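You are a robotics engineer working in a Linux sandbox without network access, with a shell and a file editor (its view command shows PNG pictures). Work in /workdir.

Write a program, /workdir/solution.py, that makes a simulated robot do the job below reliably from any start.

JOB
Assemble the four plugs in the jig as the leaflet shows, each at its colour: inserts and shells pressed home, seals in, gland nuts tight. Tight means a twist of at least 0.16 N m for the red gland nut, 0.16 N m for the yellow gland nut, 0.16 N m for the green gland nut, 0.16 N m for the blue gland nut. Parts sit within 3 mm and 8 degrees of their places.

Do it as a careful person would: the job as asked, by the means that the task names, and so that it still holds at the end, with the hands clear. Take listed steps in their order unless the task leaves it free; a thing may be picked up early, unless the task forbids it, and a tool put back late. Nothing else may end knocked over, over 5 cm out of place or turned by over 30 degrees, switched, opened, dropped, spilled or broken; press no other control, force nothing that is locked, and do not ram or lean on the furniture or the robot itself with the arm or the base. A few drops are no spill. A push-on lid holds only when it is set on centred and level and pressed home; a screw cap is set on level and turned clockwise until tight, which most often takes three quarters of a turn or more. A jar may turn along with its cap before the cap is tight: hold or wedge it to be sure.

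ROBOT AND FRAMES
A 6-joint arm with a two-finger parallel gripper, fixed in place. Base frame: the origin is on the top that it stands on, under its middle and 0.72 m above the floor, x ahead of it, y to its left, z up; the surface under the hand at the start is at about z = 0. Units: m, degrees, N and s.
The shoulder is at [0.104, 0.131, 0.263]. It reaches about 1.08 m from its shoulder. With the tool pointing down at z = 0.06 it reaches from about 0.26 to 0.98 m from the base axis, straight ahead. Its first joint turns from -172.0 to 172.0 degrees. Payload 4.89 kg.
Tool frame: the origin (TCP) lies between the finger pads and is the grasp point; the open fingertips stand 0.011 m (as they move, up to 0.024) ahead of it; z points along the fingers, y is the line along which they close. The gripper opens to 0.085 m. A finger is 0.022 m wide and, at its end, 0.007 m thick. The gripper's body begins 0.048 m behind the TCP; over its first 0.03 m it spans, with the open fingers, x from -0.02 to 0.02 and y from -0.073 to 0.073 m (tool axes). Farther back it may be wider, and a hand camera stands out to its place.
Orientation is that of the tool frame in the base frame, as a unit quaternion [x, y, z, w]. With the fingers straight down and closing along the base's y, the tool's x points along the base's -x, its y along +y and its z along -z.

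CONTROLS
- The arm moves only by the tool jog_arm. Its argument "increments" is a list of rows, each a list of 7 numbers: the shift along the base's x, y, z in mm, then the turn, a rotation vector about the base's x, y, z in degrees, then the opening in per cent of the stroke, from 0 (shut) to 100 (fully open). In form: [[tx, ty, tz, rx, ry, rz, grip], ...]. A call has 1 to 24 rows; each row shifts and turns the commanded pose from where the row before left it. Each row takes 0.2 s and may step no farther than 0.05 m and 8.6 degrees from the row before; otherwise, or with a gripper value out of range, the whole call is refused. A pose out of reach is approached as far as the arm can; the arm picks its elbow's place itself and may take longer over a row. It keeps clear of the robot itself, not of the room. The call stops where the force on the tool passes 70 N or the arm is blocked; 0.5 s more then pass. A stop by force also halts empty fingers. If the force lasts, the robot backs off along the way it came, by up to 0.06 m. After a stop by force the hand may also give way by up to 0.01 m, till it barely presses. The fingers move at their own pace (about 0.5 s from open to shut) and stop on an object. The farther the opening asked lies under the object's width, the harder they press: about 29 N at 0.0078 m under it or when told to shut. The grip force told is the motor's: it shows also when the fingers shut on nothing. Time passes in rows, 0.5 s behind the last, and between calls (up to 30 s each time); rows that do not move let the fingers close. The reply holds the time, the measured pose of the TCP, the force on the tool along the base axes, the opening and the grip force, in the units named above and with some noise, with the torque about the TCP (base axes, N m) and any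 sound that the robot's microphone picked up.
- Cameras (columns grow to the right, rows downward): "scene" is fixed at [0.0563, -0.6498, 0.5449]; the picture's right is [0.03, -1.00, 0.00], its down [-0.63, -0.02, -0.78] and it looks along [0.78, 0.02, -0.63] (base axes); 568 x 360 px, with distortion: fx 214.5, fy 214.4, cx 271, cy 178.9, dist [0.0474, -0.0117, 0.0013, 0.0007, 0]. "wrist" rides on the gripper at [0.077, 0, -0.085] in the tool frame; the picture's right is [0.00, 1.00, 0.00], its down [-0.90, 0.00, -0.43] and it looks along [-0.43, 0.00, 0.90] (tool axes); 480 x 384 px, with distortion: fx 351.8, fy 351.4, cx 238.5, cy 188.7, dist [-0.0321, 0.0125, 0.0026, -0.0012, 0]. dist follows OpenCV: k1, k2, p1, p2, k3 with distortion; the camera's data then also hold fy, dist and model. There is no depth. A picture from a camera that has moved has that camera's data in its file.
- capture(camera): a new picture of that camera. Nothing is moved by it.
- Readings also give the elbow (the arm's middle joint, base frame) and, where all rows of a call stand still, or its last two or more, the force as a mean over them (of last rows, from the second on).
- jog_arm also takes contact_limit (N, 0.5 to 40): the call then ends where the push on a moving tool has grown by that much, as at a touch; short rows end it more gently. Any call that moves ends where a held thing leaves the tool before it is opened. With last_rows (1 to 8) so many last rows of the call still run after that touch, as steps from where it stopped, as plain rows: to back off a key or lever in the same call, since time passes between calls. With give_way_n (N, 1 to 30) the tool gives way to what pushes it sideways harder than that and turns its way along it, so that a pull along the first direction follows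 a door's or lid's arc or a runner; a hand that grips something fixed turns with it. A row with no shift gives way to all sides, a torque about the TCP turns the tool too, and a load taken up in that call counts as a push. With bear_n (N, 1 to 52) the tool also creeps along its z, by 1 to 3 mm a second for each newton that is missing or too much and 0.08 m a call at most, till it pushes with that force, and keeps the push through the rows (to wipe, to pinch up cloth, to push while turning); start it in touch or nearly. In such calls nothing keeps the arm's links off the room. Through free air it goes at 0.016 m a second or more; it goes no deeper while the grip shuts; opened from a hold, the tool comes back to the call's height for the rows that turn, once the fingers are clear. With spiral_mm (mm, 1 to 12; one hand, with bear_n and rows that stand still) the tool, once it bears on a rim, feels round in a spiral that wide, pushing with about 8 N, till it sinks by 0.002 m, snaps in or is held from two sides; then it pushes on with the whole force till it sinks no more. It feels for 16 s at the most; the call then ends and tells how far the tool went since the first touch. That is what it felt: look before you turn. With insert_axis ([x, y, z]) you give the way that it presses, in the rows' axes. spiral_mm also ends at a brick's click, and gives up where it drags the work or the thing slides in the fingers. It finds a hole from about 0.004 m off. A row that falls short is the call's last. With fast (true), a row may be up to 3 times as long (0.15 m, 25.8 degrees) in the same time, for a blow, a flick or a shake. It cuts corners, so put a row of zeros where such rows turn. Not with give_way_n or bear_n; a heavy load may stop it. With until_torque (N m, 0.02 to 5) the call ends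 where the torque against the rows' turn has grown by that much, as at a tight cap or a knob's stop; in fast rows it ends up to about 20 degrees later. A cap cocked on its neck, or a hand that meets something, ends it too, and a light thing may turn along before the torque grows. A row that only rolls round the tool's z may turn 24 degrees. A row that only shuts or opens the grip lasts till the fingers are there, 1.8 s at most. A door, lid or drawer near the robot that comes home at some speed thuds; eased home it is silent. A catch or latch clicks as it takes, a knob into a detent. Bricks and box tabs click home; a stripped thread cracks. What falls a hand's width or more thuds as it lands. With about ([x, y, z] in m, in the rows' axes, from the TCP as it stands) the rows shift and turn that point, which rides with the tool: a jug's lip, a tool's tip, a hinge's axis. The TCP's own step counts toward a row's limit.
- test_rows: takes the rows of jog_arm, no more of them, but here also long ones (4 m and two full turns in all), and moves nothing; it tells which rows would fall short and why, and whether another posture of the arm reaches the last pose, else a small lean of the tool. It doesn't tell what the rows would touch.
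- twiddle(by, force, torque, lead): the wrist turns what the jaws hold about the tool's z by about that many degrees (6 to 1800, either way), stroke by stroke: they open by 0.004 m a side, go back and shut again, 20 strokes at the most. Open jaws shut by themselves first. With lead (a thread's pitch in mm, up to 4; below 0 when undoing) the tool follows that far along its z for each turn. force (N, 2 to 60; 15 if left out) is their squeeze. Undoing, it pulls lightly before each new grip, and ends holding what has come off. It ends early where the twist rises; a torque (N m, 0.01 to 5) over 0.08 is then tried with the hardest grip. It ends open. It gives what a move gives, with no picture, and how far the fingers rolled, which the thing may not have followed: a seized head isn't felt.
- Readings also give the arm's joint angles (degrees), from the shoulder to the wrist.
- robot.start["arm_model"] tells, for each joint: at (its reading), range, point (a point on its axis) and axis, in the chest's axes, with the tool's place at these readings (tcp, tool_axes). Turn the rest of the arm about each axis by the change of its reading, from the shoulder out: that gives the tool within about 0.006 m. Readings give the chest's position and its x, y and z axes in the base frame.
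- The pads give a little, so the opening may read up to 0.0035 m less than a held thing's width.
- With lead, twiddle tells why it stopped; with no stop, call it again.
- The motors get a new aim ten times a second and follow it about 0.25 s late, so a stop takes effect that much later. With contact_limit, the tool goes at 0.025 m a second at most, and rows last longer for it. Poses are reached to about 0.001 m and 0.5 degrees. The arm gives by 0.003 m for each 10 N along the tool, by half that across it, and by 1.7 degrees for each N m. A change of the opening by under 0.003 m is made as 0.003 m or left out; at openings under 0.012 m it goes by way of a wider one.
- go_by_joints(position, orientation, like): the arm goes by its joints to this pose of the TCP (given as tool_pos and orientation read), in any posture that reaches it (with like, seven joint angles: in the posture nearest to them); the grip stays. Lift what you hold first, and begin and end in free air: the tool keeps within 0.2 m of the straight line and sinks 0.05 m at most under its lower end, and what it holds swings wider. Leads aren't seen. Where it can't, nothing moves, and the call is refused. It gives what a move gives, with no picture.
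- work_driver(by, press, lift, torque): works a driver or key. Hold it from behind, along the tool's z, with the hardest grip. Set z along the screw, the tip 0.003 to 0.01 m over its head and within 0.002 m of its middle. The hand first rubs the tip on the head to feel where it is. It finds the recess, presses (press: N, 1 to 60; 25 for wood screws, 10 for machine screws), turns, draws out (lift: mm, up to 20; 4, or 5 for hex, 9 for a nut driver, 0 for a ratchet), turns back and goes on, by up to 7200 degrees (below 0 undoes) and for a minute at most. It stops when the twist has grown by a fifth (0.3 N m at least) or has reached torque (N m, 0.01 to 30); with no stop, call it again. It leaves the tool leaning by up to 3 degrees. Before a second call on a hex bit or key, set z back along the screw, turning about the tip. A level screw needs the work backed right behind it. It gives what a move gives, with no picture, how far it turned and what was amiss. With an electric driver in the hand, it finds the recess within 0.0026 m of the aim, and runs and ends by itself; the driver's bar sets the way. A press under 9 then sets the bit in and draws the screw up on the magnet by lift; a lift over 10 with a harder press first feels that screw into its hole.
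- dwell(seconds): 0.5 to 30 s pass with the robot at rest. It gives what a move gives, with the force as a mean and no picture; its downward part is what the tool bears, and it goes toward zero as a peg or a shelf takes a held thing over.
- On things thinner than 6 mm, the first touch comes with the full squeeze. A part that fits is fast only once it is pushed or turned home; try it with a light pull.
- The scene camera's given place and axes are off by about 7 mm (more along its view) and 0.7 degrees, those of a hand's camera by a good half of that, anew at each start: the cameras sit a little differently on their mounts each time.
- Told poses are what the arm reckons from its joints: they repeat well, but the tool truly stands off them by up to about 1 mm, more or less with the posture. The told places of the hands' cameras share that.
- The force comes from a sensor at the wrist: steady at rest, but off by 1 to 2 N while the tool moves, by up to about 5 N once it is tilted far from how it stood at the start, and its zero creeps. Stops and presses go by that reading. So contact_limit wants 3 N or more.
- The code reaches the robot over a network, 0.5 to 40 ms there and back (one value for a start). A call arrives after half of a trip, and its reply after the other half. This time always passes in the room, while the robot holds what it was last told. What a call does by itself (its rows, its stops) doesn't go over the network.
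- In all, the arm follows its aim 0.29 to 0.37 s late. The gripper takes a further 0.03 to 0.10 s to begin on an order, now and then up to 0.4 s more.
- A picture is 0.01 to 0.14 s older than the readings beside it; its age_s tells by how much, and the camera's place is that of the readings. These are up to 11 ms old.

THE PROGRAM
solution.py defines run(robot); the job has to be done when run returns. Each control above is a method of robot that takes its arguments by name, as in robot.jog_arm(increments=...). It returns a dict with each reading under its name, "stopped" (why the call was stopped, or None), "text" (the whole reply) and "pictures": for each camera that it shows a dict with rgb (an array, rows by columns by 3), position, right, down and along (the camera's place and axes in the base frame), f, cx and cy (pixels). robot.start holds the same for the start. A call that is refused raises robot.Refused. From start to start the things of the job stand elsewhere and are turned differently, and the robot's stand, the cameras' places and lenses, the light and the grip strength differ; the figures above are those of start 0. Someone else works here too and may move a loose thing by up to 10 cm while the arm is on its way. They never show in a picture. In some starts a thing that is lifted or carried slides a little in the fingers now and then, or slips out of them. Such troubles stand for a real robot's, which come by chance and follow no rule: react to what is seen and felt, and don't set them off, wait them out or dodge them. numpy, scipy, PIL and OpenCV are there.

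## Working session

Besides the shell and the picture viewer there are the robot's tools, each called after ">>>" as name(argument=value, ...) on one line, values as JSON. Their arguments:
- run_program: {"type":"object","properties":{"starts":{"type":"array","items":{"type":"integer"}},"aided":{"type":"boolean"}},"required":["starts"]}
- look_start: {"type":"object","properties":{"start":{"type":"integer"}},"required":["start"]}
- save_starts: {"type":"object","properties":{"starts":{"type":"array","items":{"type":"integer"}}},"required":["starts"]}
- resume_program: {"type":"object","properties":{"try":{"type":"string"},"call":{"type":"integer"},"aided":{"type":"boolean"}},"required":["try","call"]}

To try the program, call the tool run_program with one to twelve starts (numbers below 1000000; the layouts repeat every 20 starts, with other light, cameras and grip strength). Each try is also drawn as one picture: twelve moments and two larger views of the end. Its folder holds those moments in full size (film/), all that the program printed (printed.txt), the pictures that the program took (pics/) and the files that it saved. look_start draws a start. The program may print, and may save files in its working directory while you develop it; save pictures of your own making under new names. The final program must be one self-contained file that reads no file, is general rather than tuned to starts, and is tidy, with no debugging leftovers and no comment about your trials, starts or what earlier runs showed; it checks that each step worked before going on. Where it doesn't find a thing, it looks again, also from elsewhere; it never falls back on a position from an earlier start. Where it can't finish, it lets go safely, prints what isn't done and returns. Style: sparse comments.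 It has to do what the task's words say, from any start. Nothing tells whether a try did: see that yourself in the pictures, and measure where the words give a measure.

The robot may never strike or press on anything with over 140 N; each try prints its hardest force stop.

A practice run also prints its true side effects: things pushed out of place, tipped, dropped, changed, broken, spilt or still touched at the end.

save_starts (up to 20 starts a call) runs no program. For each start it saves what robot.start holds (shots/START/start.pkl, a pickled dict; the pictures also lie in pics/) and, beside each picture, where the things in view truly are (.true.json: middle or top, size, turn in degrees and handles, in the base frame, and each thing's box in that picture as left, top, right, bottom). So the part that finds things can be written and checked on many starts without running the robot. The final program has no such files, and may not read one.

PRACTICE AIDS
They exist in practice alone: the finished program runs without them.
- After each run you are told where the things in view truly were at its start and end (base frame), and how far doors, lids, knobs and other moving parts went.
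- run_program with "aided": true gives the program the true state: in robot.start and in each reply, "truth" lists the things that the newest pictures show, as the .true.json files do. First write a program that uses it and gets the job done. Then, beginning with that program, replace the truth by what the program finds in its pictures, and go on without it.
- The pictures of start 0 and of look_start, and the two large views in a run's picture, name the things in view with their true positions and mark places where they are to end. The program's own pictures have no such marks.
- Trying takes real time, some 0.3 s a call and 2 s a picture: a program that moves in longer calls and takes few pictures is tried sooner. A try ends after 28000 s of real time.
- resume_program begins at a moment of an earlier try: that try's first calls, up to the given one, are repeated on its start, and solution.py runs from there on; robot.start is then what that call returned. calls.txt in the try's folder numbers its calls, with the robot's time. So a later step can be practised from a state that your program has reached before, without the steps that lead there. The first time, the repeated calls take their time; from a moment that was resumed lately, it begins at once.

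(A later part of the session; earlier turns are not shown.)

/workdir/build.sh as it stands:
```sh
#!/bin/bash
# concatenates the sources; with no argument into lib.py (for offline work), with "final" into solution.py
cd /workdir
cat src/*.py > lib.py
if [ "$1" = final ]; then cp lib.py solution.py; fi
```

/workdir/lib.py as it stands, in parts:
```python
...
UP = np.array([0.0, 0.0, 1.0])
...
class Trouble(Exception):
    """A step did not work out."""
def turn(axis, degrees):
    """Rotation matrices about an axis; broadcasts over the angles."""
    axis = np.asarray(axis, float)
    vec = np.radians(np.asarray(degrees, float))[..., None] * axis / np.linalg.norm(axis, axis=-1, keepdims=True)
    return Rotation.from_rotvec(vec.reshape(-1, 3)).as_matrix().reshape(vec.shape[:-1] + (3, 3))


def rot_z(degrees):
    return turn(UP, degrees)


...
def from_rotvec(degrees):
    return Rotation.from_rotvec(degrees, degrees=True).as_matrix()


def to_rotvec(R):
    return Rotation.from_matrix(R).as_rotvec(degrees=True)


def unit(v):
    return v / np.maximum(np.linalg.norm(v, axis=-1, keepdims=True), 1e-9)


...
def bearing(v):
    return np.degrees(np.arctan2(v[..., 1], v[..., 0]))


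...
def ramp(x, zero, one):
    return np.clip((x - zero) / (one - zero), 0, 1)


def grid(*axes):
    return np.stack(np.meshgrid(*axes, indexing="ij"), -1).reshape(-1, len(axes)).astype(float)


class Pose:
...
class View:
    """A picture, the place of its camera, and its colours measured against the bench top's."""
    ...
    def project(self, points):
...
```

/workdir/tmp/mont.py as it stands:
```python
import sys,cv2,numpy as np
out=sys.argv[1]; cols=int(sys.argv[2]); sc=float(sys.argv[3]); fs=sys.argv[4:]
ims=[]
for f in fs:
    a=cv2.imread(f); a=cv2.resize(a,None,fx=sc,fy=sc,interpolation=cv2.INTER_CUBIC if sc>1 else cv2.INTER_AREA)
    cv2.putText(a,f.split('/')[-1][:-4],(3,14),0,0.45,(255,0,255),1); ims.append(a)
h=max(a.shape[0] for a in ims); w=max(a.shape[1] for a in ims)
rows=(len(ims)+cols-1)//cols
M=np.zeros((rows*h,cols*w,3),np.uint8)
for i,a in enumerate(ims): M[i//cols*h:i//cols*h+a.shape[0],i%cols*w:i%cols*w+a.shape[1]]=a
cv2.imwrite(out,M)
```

View /workdir/tmp/a.png

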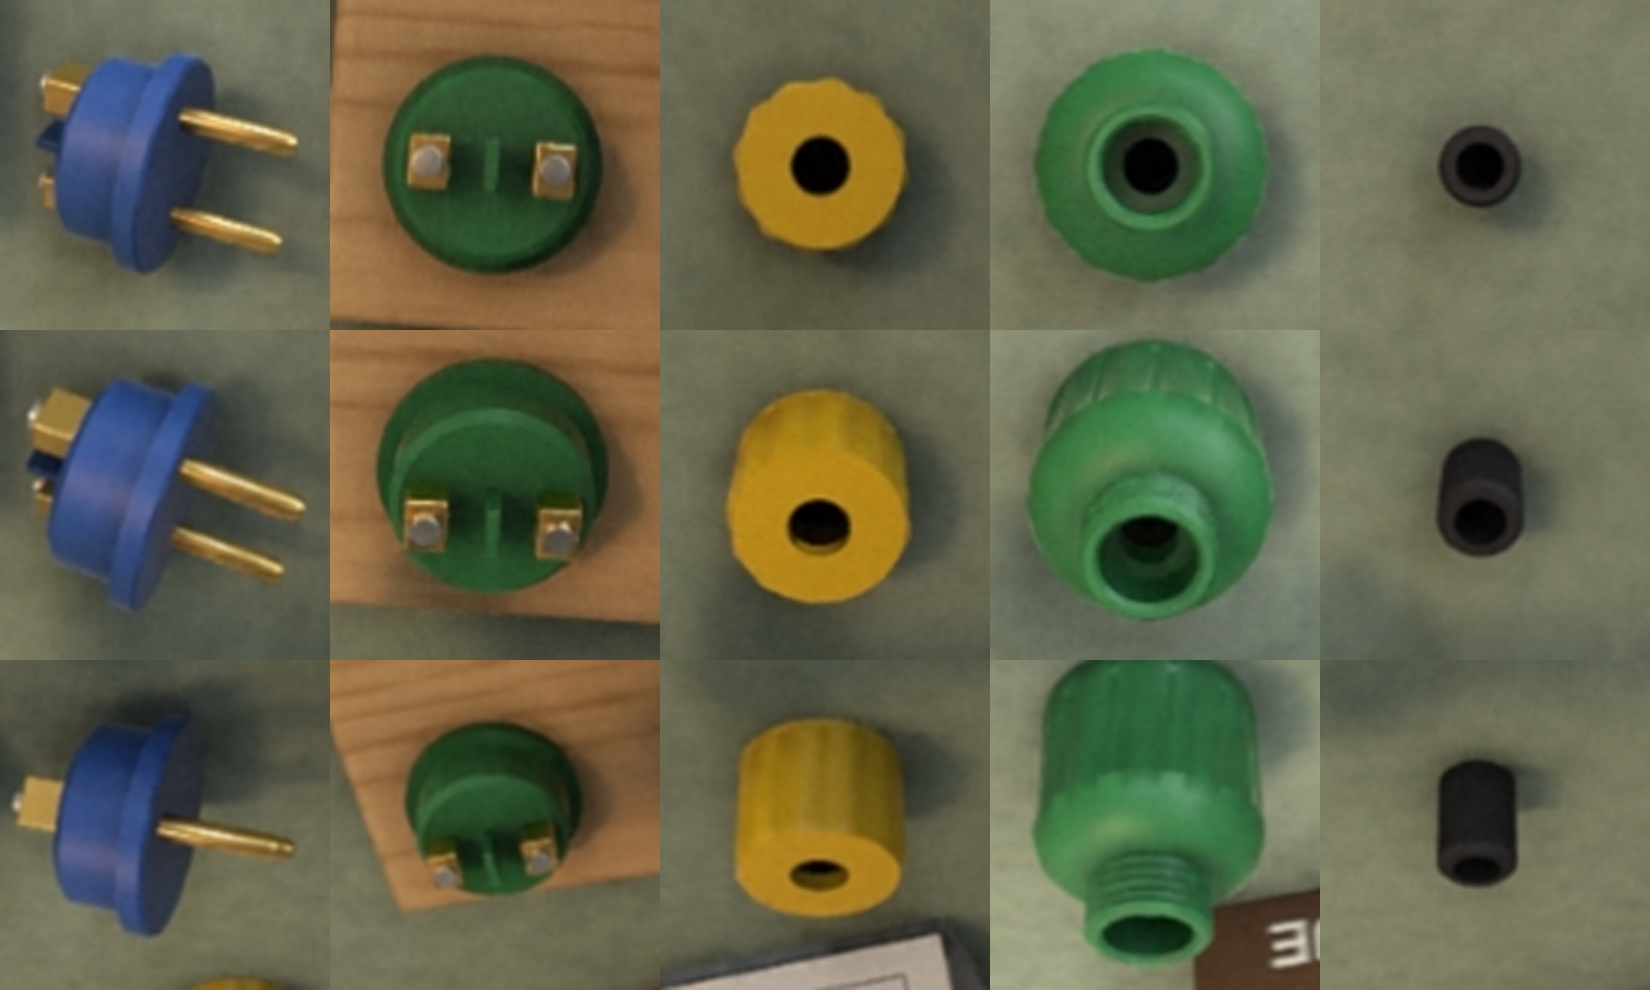

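```bash
cd /workdir && head -40 runs/012_start2/calls.txt | cut -c1-200; cat solution.py; cat runs/012_start2/log.txt | head -30 | cut -c1-260
```

```text
1 1.7 s jog_arm
2 2.8 s jog_arm
3 4.5 s jog_arm
4 4.5 s capture
5 6.8 s jog_arm
6 6.8 s capture
7 8.5 s jog_arm
8 8.5 s capture
9 10.4 s jog_arm
10 11.9 s jog_arm
11 11.9 s capture
12 13.2 s jog_arm
13 14.5 s jog_arm
14 15.8 s jog_arm
15 17.1 s jog_arm
16 18.4 s jog_arm
17 19.7 s jog_arm
18 21.0 s jog_arm
19 22.3 s jog_arm
20 23.6 s jog_arm
21 24.9 s jog_arm
22 26.4 s jog_arm
23 27.7 s jog_arm
24 29.0 s jog_arm
25 30.3 s jog_arm
26 30.3 s capture
27 32.7 s jog_arm
28 33.8 s jog_arm
29 34.9 s jog_arm
30 37.4 s jog_arm
31 39.3 s jog_arm
32 41.5 s jog_arm
33 41.5 s capture
34 43.4 s jog_arm
35 45.9 s jog_arm
36 47.4 s jog_arm
37 47.4 s capture
38 48.7 s jog_arm
39 50.0 s jog_arm
40 51.3 s jog_arm
import sys,time; sys.path.insert(0,'/workdir')
from exp import *
def run(robot):
    a=A2(robot,20); a.show('start')
    def tr():
        r=robot.capture(camera='wrist'); say([ (t['name'][4:],t['centre'][2],t['yaw'],t['tilt']) for t in r['truth'] if t['name'].startswith('red')])
    def sync(p,R):
        a.last=robot.go_by_joints(position=list(p),orientation=list(R.as_quat())); a.p=np.array(a.last['tool_pos']); a.R=Rot.from_quat(a.last['orientation']); a.cp=np.array(p); a.cR=R; a.show('sync'); say(a.last['joint angles'])
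    a.hold(3,grip=48); a.rel(40)
    S=[.2102,-.4090]; z=0.1024
    for k,opt in enumerate([dict(),dict(bear_n=10),dict(give_way_n=1.5),dict(bear_n=10,give_way_n=1.5),dict(bear_n=10,give_way_n=1.5),dict(bear_n=10,give_way_n=1.5)]):
        say('=====',opt)
        sync([*S,0.14],Rdown(0)); a.jog([[0,0,0,0,0,80/4,a.grip]]*4); a.move([*S,z],step=.01); a.show('at'); say(a.last['joint angles'])
        a.hold(3,grip=28); a.show('grip')
        for i in range(3):
            try: a.jog([[0,0,-1.5*20/360*('bear_n' not in opt and 'give_way_n' not in opt),0,0,-20,a.grip]]*5,until_torque=0.2,**opt); a.show('turn')
            except robot.Refused as e: say('refused',e); break
            if a.last['stopped']: break
        say(a.last['joint angles'])
        z=a.p[2]; a.hold(3,grip=48); a.show('open'); a.jog([[0,0,20,0,0,0,48]]*2); tr(); 
        a.jog([[0,0,0,0,0,20,48]]*10)
start [ 209.3 -408.9  102.4] [0.3 0.2 0.2] F [0.4, 1.0, 6.1] T [0.09, 0.1, 0.02] op 27.7 39.8 | 
===== {}
sync [ 210.2 -409.1  139.9] [0.3 0.2 0.2] F [0.5, 0.0, -0.1] T [0.0, 0.09, 0.0] op 40.3 0.1 | 
[-87.6, 8.7, 0.0, 131.4, 139.8, 90.2, -87.9]
at [ 210.2 -409.1  102.1] [ 0.2 -0.1 80. ] F [0.4, -0.3, 0.4] T [0.05, 0.07, 0.02] op 40.3 0.0 | 
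[-87.7, 14.3, 0.0, 133.2, 147.3, 90.1, -167.7]
grip [ 210.1 -409.1  102.2] [ 0.1  0.  80. ] F [0.3, -0.3, 0.5] T [0.06, 0.09, 0.01] op 28.0 19.6 | 
turn [ 209.8 -408.8  101.6] [  0.1   0.  -19.9] F [0.2, 0.3, 0.3] T [0.0, 0.07, 0.05] op 28.0 20.0 | 
turn [ 210.1 -408.7  100.9] [   0.     0.  -119.9] F [0.1, 0.1, 0.6] T [0.02, -0.01, 0.04] op 28.0 19.1 | 
turn [ 210.1 -408.9  100.4] [  0.1  -0.  140.2] F [0.6, -0.8, 0.6] T [0.08, 0.1, 0.04] op 28.0 19.8 | 
[-87.7, 14.5, 0.0, 133.4, 147.8, 90.0, 132.1]
open [ 210.2 -408.9  100.4] [  0.1  -0.  140.1] F [0.5, -0.4, 0.6] T [0.05, 0.09, 0.02] op 41.2 0.0 | 
[('pin insert', 0.029, -91.0, 0), ('plug shell', 0.053, 52.0, 0), ('gland nut', 0.081, -39.0, 0)]
===== {'bear_n': 10}
sync [ 210.3 -408.7  139.7] [0. 0. 0.] F [0.7, -0.2, 0.4] T [0.03, 0.1, 0.01] op 41.2 0.0 | 
[-87.7, 8.6, 0.0, 131.7, 140.3, 90.0, -87.7]
at [ 210.6 -408.9  100.6] [ 0.1 -0.1 79.9] F [0.8, -0.9, 0.7] T [0.13, 0.12, 0.02] op 41.2 0.0 | 
[-87.7, 14.4, 0.0, 133.4, 147.8, 90.0, -167.6]
grip [ 210.2 -408.9  100.7] [ 0.   0.  79.9] F [0.3, -0.7, 0.8] T [0.1, 0.08, 0.01] op 28.0 18.8 | 
turn [ 210.1 -409.2  100.1] [  0.    0.  -20.1] F [0.3, 2.2, 8.7] T [0.07, 0.12, 0.05] op 28.0 19.1 | 
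turn [ 210.1 -408.9   99.6] [  -0.1    0.3 -119.6] F [0.6, 2.7, 9.3] T [0.07, 0.1, 0.04] op 28.0 19.0 | 
turn [ 210.1 -409.    98.9] [  0.1  -0.1 140.4] F [0.2, 2.4, 8.8] T [0.05, 0.11, 0.03] op 28.0 18.9 | 
[-87.7, 14.8, 0.0, 133.3, 147.9, 90.0, 131.9]
open [ 210.1 -409.    98.9] [ -0.   -0.1 140.2] F [0.6, 0.0, 0.7] T [0.01, 0.08, 0.01] op 41.2 0.1 | 
[('pin insert', 0.029, -91.0, 0), ('plug shell', 0.053, 52.0, 0), ('gland nut', 0.08, 22.0, 0)]
===== {'give_way_n': 1.5}
sync [ 210.5 -409.1  140.4] [ 0.2 -0.2  0. ] F [0.6, -0.3, -0.4] T [0.05, 0.07, 0.01] op 41.2 0.0 | 
[-87.8, 8.6, 0.0, 131.5, 139.9, 89.8, -87.8]
at [ 210.4 -409.1   99.2] [ 0.2  0.  79.8] F [0.4, 0.0, 0.8] T [0.0, 0.05, 0.03] op 41.2 0.0 | 
[-87.6, 14.7, 0.0, 133.2, 147.7, 90.1, -167.5]
```

```bash
cd /workdir && python tmp/mont.py tmp/a.png 4 0.9 runs/007_start2/p0{1,2,4,6}*.png runs/008_start2/p0{1,2,4,5}*.png runs/009_start2/p0{1,2,3,4}*.png
```

```text
(no output)
```

View /workdir/tmp/a.png

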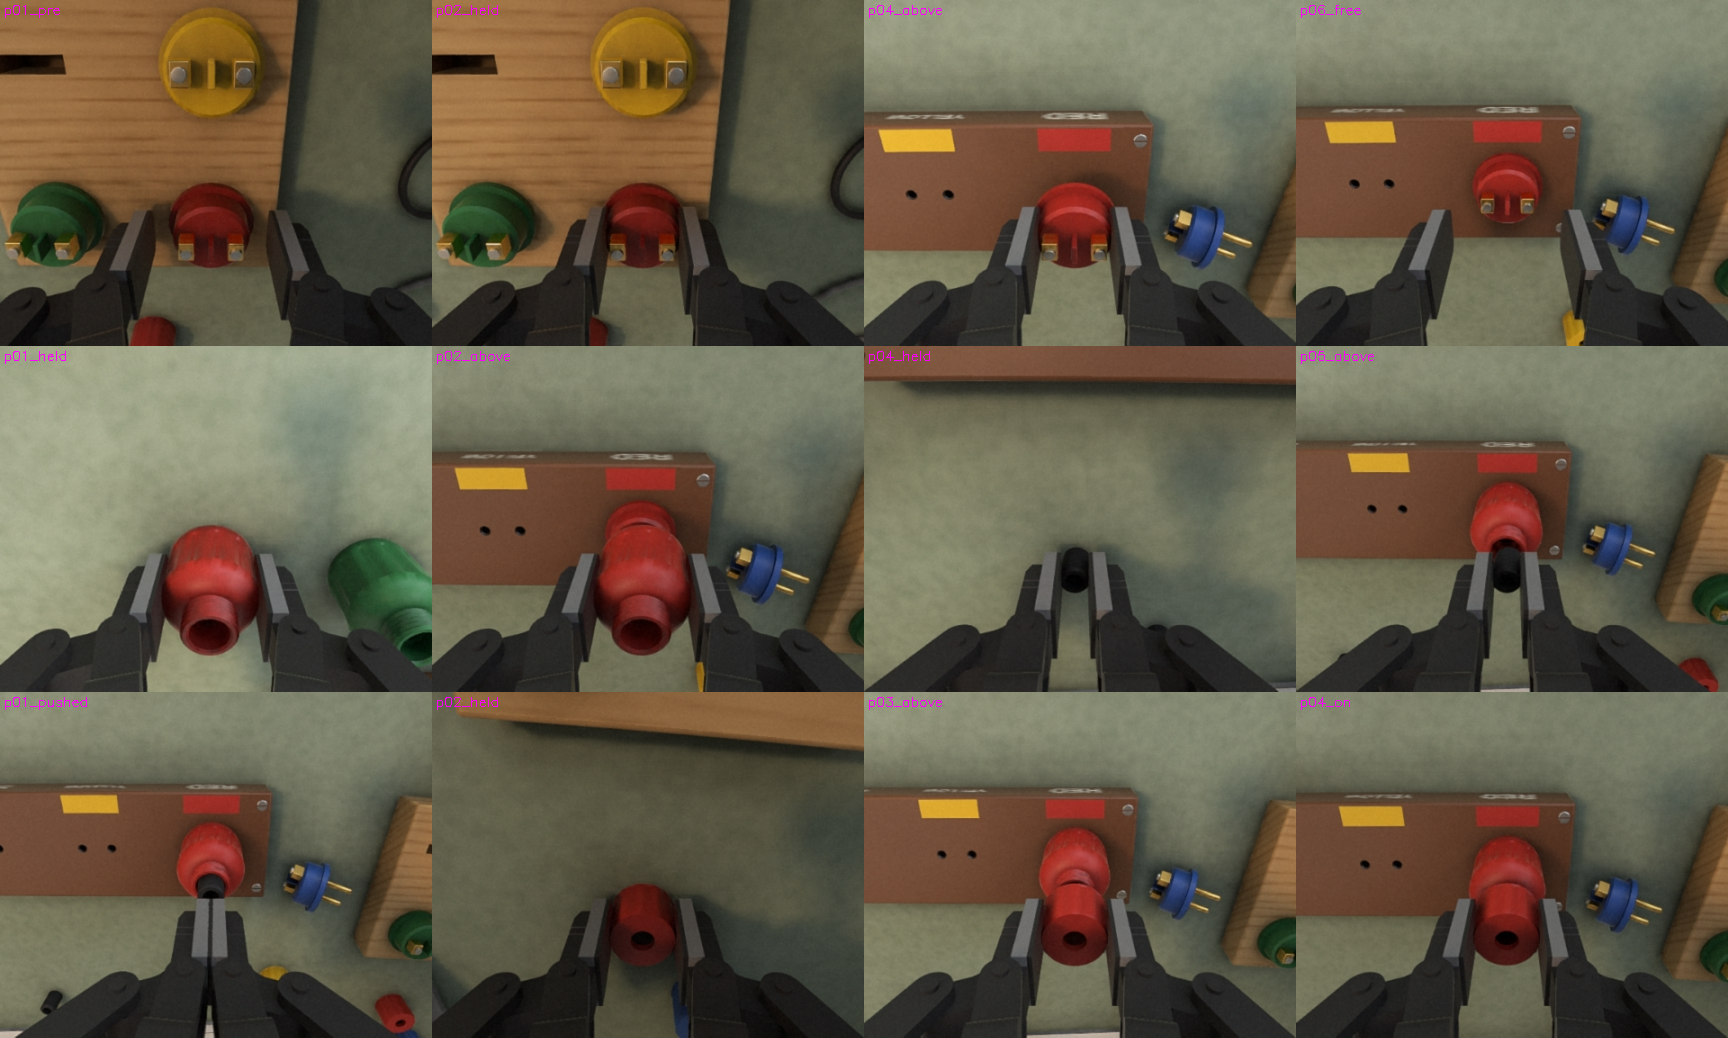

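```bash
cd /workdir && cat > src/15_hand.py <<'EOF'


# ---------------------------------------------------------------- the robot's build

SHOULDER = np.array([60.0, 0.0, 263.0])
UPPER_ARM, FOREARM, SIDE_STEP, WRIST_LINK, HAND_LENGTH = 425.0, 392.0, 133.0, 100.0, 242.0
BASE_PLATE = ((12.0, -30.0), (150.0, 182.0), 110.0)
MAX_ROLL = 170.0
FULL_GAP = 85.0
MOUNT = Pose(Rotation.from_euler("xyz", [-25.46, 0, 90], degrees=True).as_matrix(), [77.0, 0.0, -84.6])


def fingertip(gap):
    """How far the fingertips stand ahead of the TCP."""
    return np.sqrt(57.15 ** 2 - ((gap - 11) / 2) ** 2) - 32.85


def finger_sections(gap):
    """Cross-sections of one finger from its tip back: (z, half width, inner y, outer y)."""
    tip, inner = fingertip(gap), gap / 2
    return np.array([(tip, 11, inner, inner + 7.5), (tip - 17, 11, inner, inner + 8.5),
                     (tip - 19, 11.5, inner, inner + 12), (tip - 36, 13.5, inner, inner + 17),
                     (tip - 39, 19.5, inner, inner + 23), (tip - 50, 19.5, 0.75 * inner, inner + 32),
                     (-48, 20, 0, max(inner + 32, 58)), (-72, 20, 0, max(inner + 32, 64))])


def finger_outline(gap):
    z, half, inner, outer = finger_sections(gap).T
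    return np.array([[np.c_[sx * half, sy * y, z] for sx, y in ((-1, inner), (1, inner), (1, outer), (-1, outer))]
                     for sy in (-1, 1)]).transpose(0, 2, 1, 3)


def hand_points(gap):
    """Points on the fingers, the gripper's body and its camera, in the tool frame."""
    sections = finger_sections(gap)
    points = []
    for back in (0, 6, 12, 18, 26, 34, 40, 50, 62, 76, 90):
        z = sections[0, 0] - back
        half, inner, outer = (np.interp(-z, -sections[:, 0], sections[:, i]) for i in (1, 2, 3))
        across = np.linspace(inner, outer, 2 + int((outer - inner) / 14))
        points.append(grid(np.linspace(-half, half, 5 if back == 0 else 3), np.r_[across, -across], [z]))
    ring = rot_z(np.arange(0, 360, 30))[:, :, 0] * 42
    points += [ring - z * UP for z in (74, 100, 130, 160, 190)]
    points += [grid([-62, -48], [-25, 0, 25], [-66, -118]), grid([62, 84, 106], [-46, -23, 0, 23, 46], [-66, -104])]
    return np.concatenate(points)


class Posture:
    """The arm's joints for one or many tool poses."""

    def __init__(self, R, p):
        z = R[..., 2]
        self.wrist = p - HAND_LENGTH * z
        flat = self.wrist - SHOULDER
        radius = np.hypot(flat[..., 0], flat[..., 1])
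        self.heading = bearing(flat) - np.degrees(np.arcsin(np.minimum(SIDE_STEP / radius, 1)))
        frame = rot_z(self.heading)
        ahead, self.left = frame[..., 0], frame[..., 1]
        self.out = unit(np.cross(z, self.left))
        self.roll = np.degrees(np.arctan2((R[..., 1] * self.out).sum(-1), -(R[..., 0] * self.out).sum(-1)))
        self.knuckle = self.wrist - WRIST_LINK * self.out - SIDE_STEP * self.left
        span = self.knuckle - SHOULDER
        length = np.linalg.norm(span, axis=-1)
        bend = np.arccos(np.clip((UPPER_ARM ** 2 + length ** 2 - FOREARM ** 2) / (2 * UPPER_ARM * length), -1, 1))
        rise = np.arctan2(span[..., 2], (span * ahead).sum(-1)) + bend
        self.elbow = SHOULDER + UPPER_ARM * (np.cos(rise)[..., None] * ahead + np.sin(rise)[..., None] * UP)
        fold = (unit(self.knuckle - self.elbow) * -self.out).sum(-1)
        self.strain = ramp(length, 770, 810) + ramp(length, 220, 130) + ramp(radius, 260, 190)
        self.in_reach = ((length < 810) & (length > 130) & (radius > 190) & (np.abs(self.heading) < 165)
                         & (np.abs(self.roll) <= MAX_ROLL) & (np.abs((z * self.left).sum(-1)) < 0.88) & (fold < 0.3))

    def links(self):
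        """Centres of balls of radius 60 that cover the forearm and the wrist."""
        forearm = [self.elbow + t * (self.knuckle - self.elbow) for t in (0, 0.25, 0.5, 0.7, 0.85, 1)]
        return np.stack(forearm + [self.knuckle + y * self.left for y in (65, SIDE_STEP)] + [self.wrist], -2)


def rolled(z, p, roll):
    """The orientations with this finger direction and this angle of the last joint."""
    out = Posture(np.stack([z, z, z], -1), p).out
    x = (turn(z, roll) @ -out[..., None])[..., 0]
    return np.stack([x, np.cross(z, x), z], -1)


def straight(a, b, step=45.0, step_degrees=8.0):
    spin = to_rotvec(b.R @ a.R.T)
    count = int(max(1, np.ceil(np.linalg.norm(b.p - a.p) / step), np.ceil(np.linalg.norm(spin) / step_degrees)))
    return [Pose(from_rotvec(spin * t) @ a.R, a.p + t * (b.p - a.p)) for t in np.arange(1, count + 1) / count]


def swing(a, b):
    """Poses on an arc round the arm's base, along which the last joint stays in its range."""
    ends = []
    for pose in (a, b):
        flat = pose.p - SHOULDER
        ends.append(np.r_[bearing(flat), np.hypot(*flat[:2]), pose.p[2], pose.axis @ rot_z(bearing(flat)), Posture(pose.R, pose.p).roll])
    for count in range(1, 120):
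        v = ends[0] + np.linspace(0, 1, count + 1)[:, None] * (ends[1] - ends[0])
        frames = rot_z(v[:, 0])
        p = frames[:, :, 0] * v[:, 1:2] + v[:, 2:3] * UP + SHOULDER * [1, 1, 0]
        R = rolled(unit((frames @ v[:, 3:6, None])[..., 0]), p, v[:, 6])
        spins = np.linalg.norm(to_rotvec(R[1:] @ R[:-1].transpose(0, 2, 1)), axis=1)
        if np.linalg.norm(np.diff(p, axis=0), axis=1).max() < 48 and spins.max() < 8.4 and count > abs(v[-1, 6] - v[0, 6]) / 30:
            return [Pose(*pose) for pose in zip(R[1:], p[1:])]
    raise Trouble("no way between two poses")
EOF
./build.sh; cat > tmp/c2.py <<'EOF'
import sys; sys.path.insert(0,'/workdir')
from lib import *
import pickle
L=pickle.load(open('runs/005_start2/log.pkl','rb'))
M=MOUNT@Pose(from_rotvec([-.15,-.04,-.05]),[2.05,-1.1,-6.0])
ims=[]
for r in L[27:33]:
    p=r['pictures']['wrist']; v=View(p,M); im=cv2.resize(np.clip(p['rgb'][:,:,::-1]*1.8,0,255).astype(np.uint8),None,fx=1.2,fy=1.2)
    for f in finger_outline(r['opening']*1000):
        for k in range(len(f)-1):
            cv2.polylines(im,[cv2.convexHull((v.project(f[k:k+2].reshape(-1,3))*1.2).astype(np.int32))],True,(255,0,255),1)
    ims.append(im)
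cv2.imwrite('tmp/a.png',np.vstack([np.hstack(ims[i:i+3]) for i in (0,3)]))
for r in L[:27:4]:
    R=Rotation.from_quat(r['orientation']).as_matrix(); p=np.array(r['tool_pos'])*1000; q=Posture(R,p)
    print(r['joint angles'],q.roll.round(1),q.in_reach,q.elbow.round(),r['elbow'],np.abs(rolled(R[:,2],p,q.roll)-R).max().round(4))
EOF
python tmp/c2.py
```

```text
[-90.8, 12.3, 0.0, 111.0, 123.3, 90.0, -90.8] -90.7 True [ 59. -91. 678.] [0.066, -0.091, 0.6782] 0.0
[-88.4, 16.2, 0.0, 114.4, 130.8, 90.3, -43.6] -43.4 True [  64. -119.  671.] [0.07, -0.1179, 0.6711] 0.0
[-88.4, 41.1, 0.0, 78.7, 89.8, 89.1, 1.3] 1.4 True [  68. -279.  583.] [0.075, -0.2789, 0.583] 0.0
[-63.2, 21.1, 0.0, 129.6, 138.6, 112.2, -61.1] -61.0 True [ 129. -136.  660.] [0.1351, -0.133, 0.66] 0.0
[-71.8, 6.3, 0.0, 148.1, 154.3, 90.2, -72.0] -71.9 True [ 75. -45. 685.] [0.0811, -0.042, 0.6851] 0.0
[-85.1, 23.8, 0.0, 149.3, 184.4, 67.6, -62.5] -62.3 True [  75. -171.  652.] [0.0822, -0.1699, 0.6518] 0.0
[-67.2, 46.3, 0.0, 83.2, 119.1, 112.7, -65.1] -65.1 True [ 179. -283.  557.] [0.1851, -0.2809, 0.5568] 0.0
```

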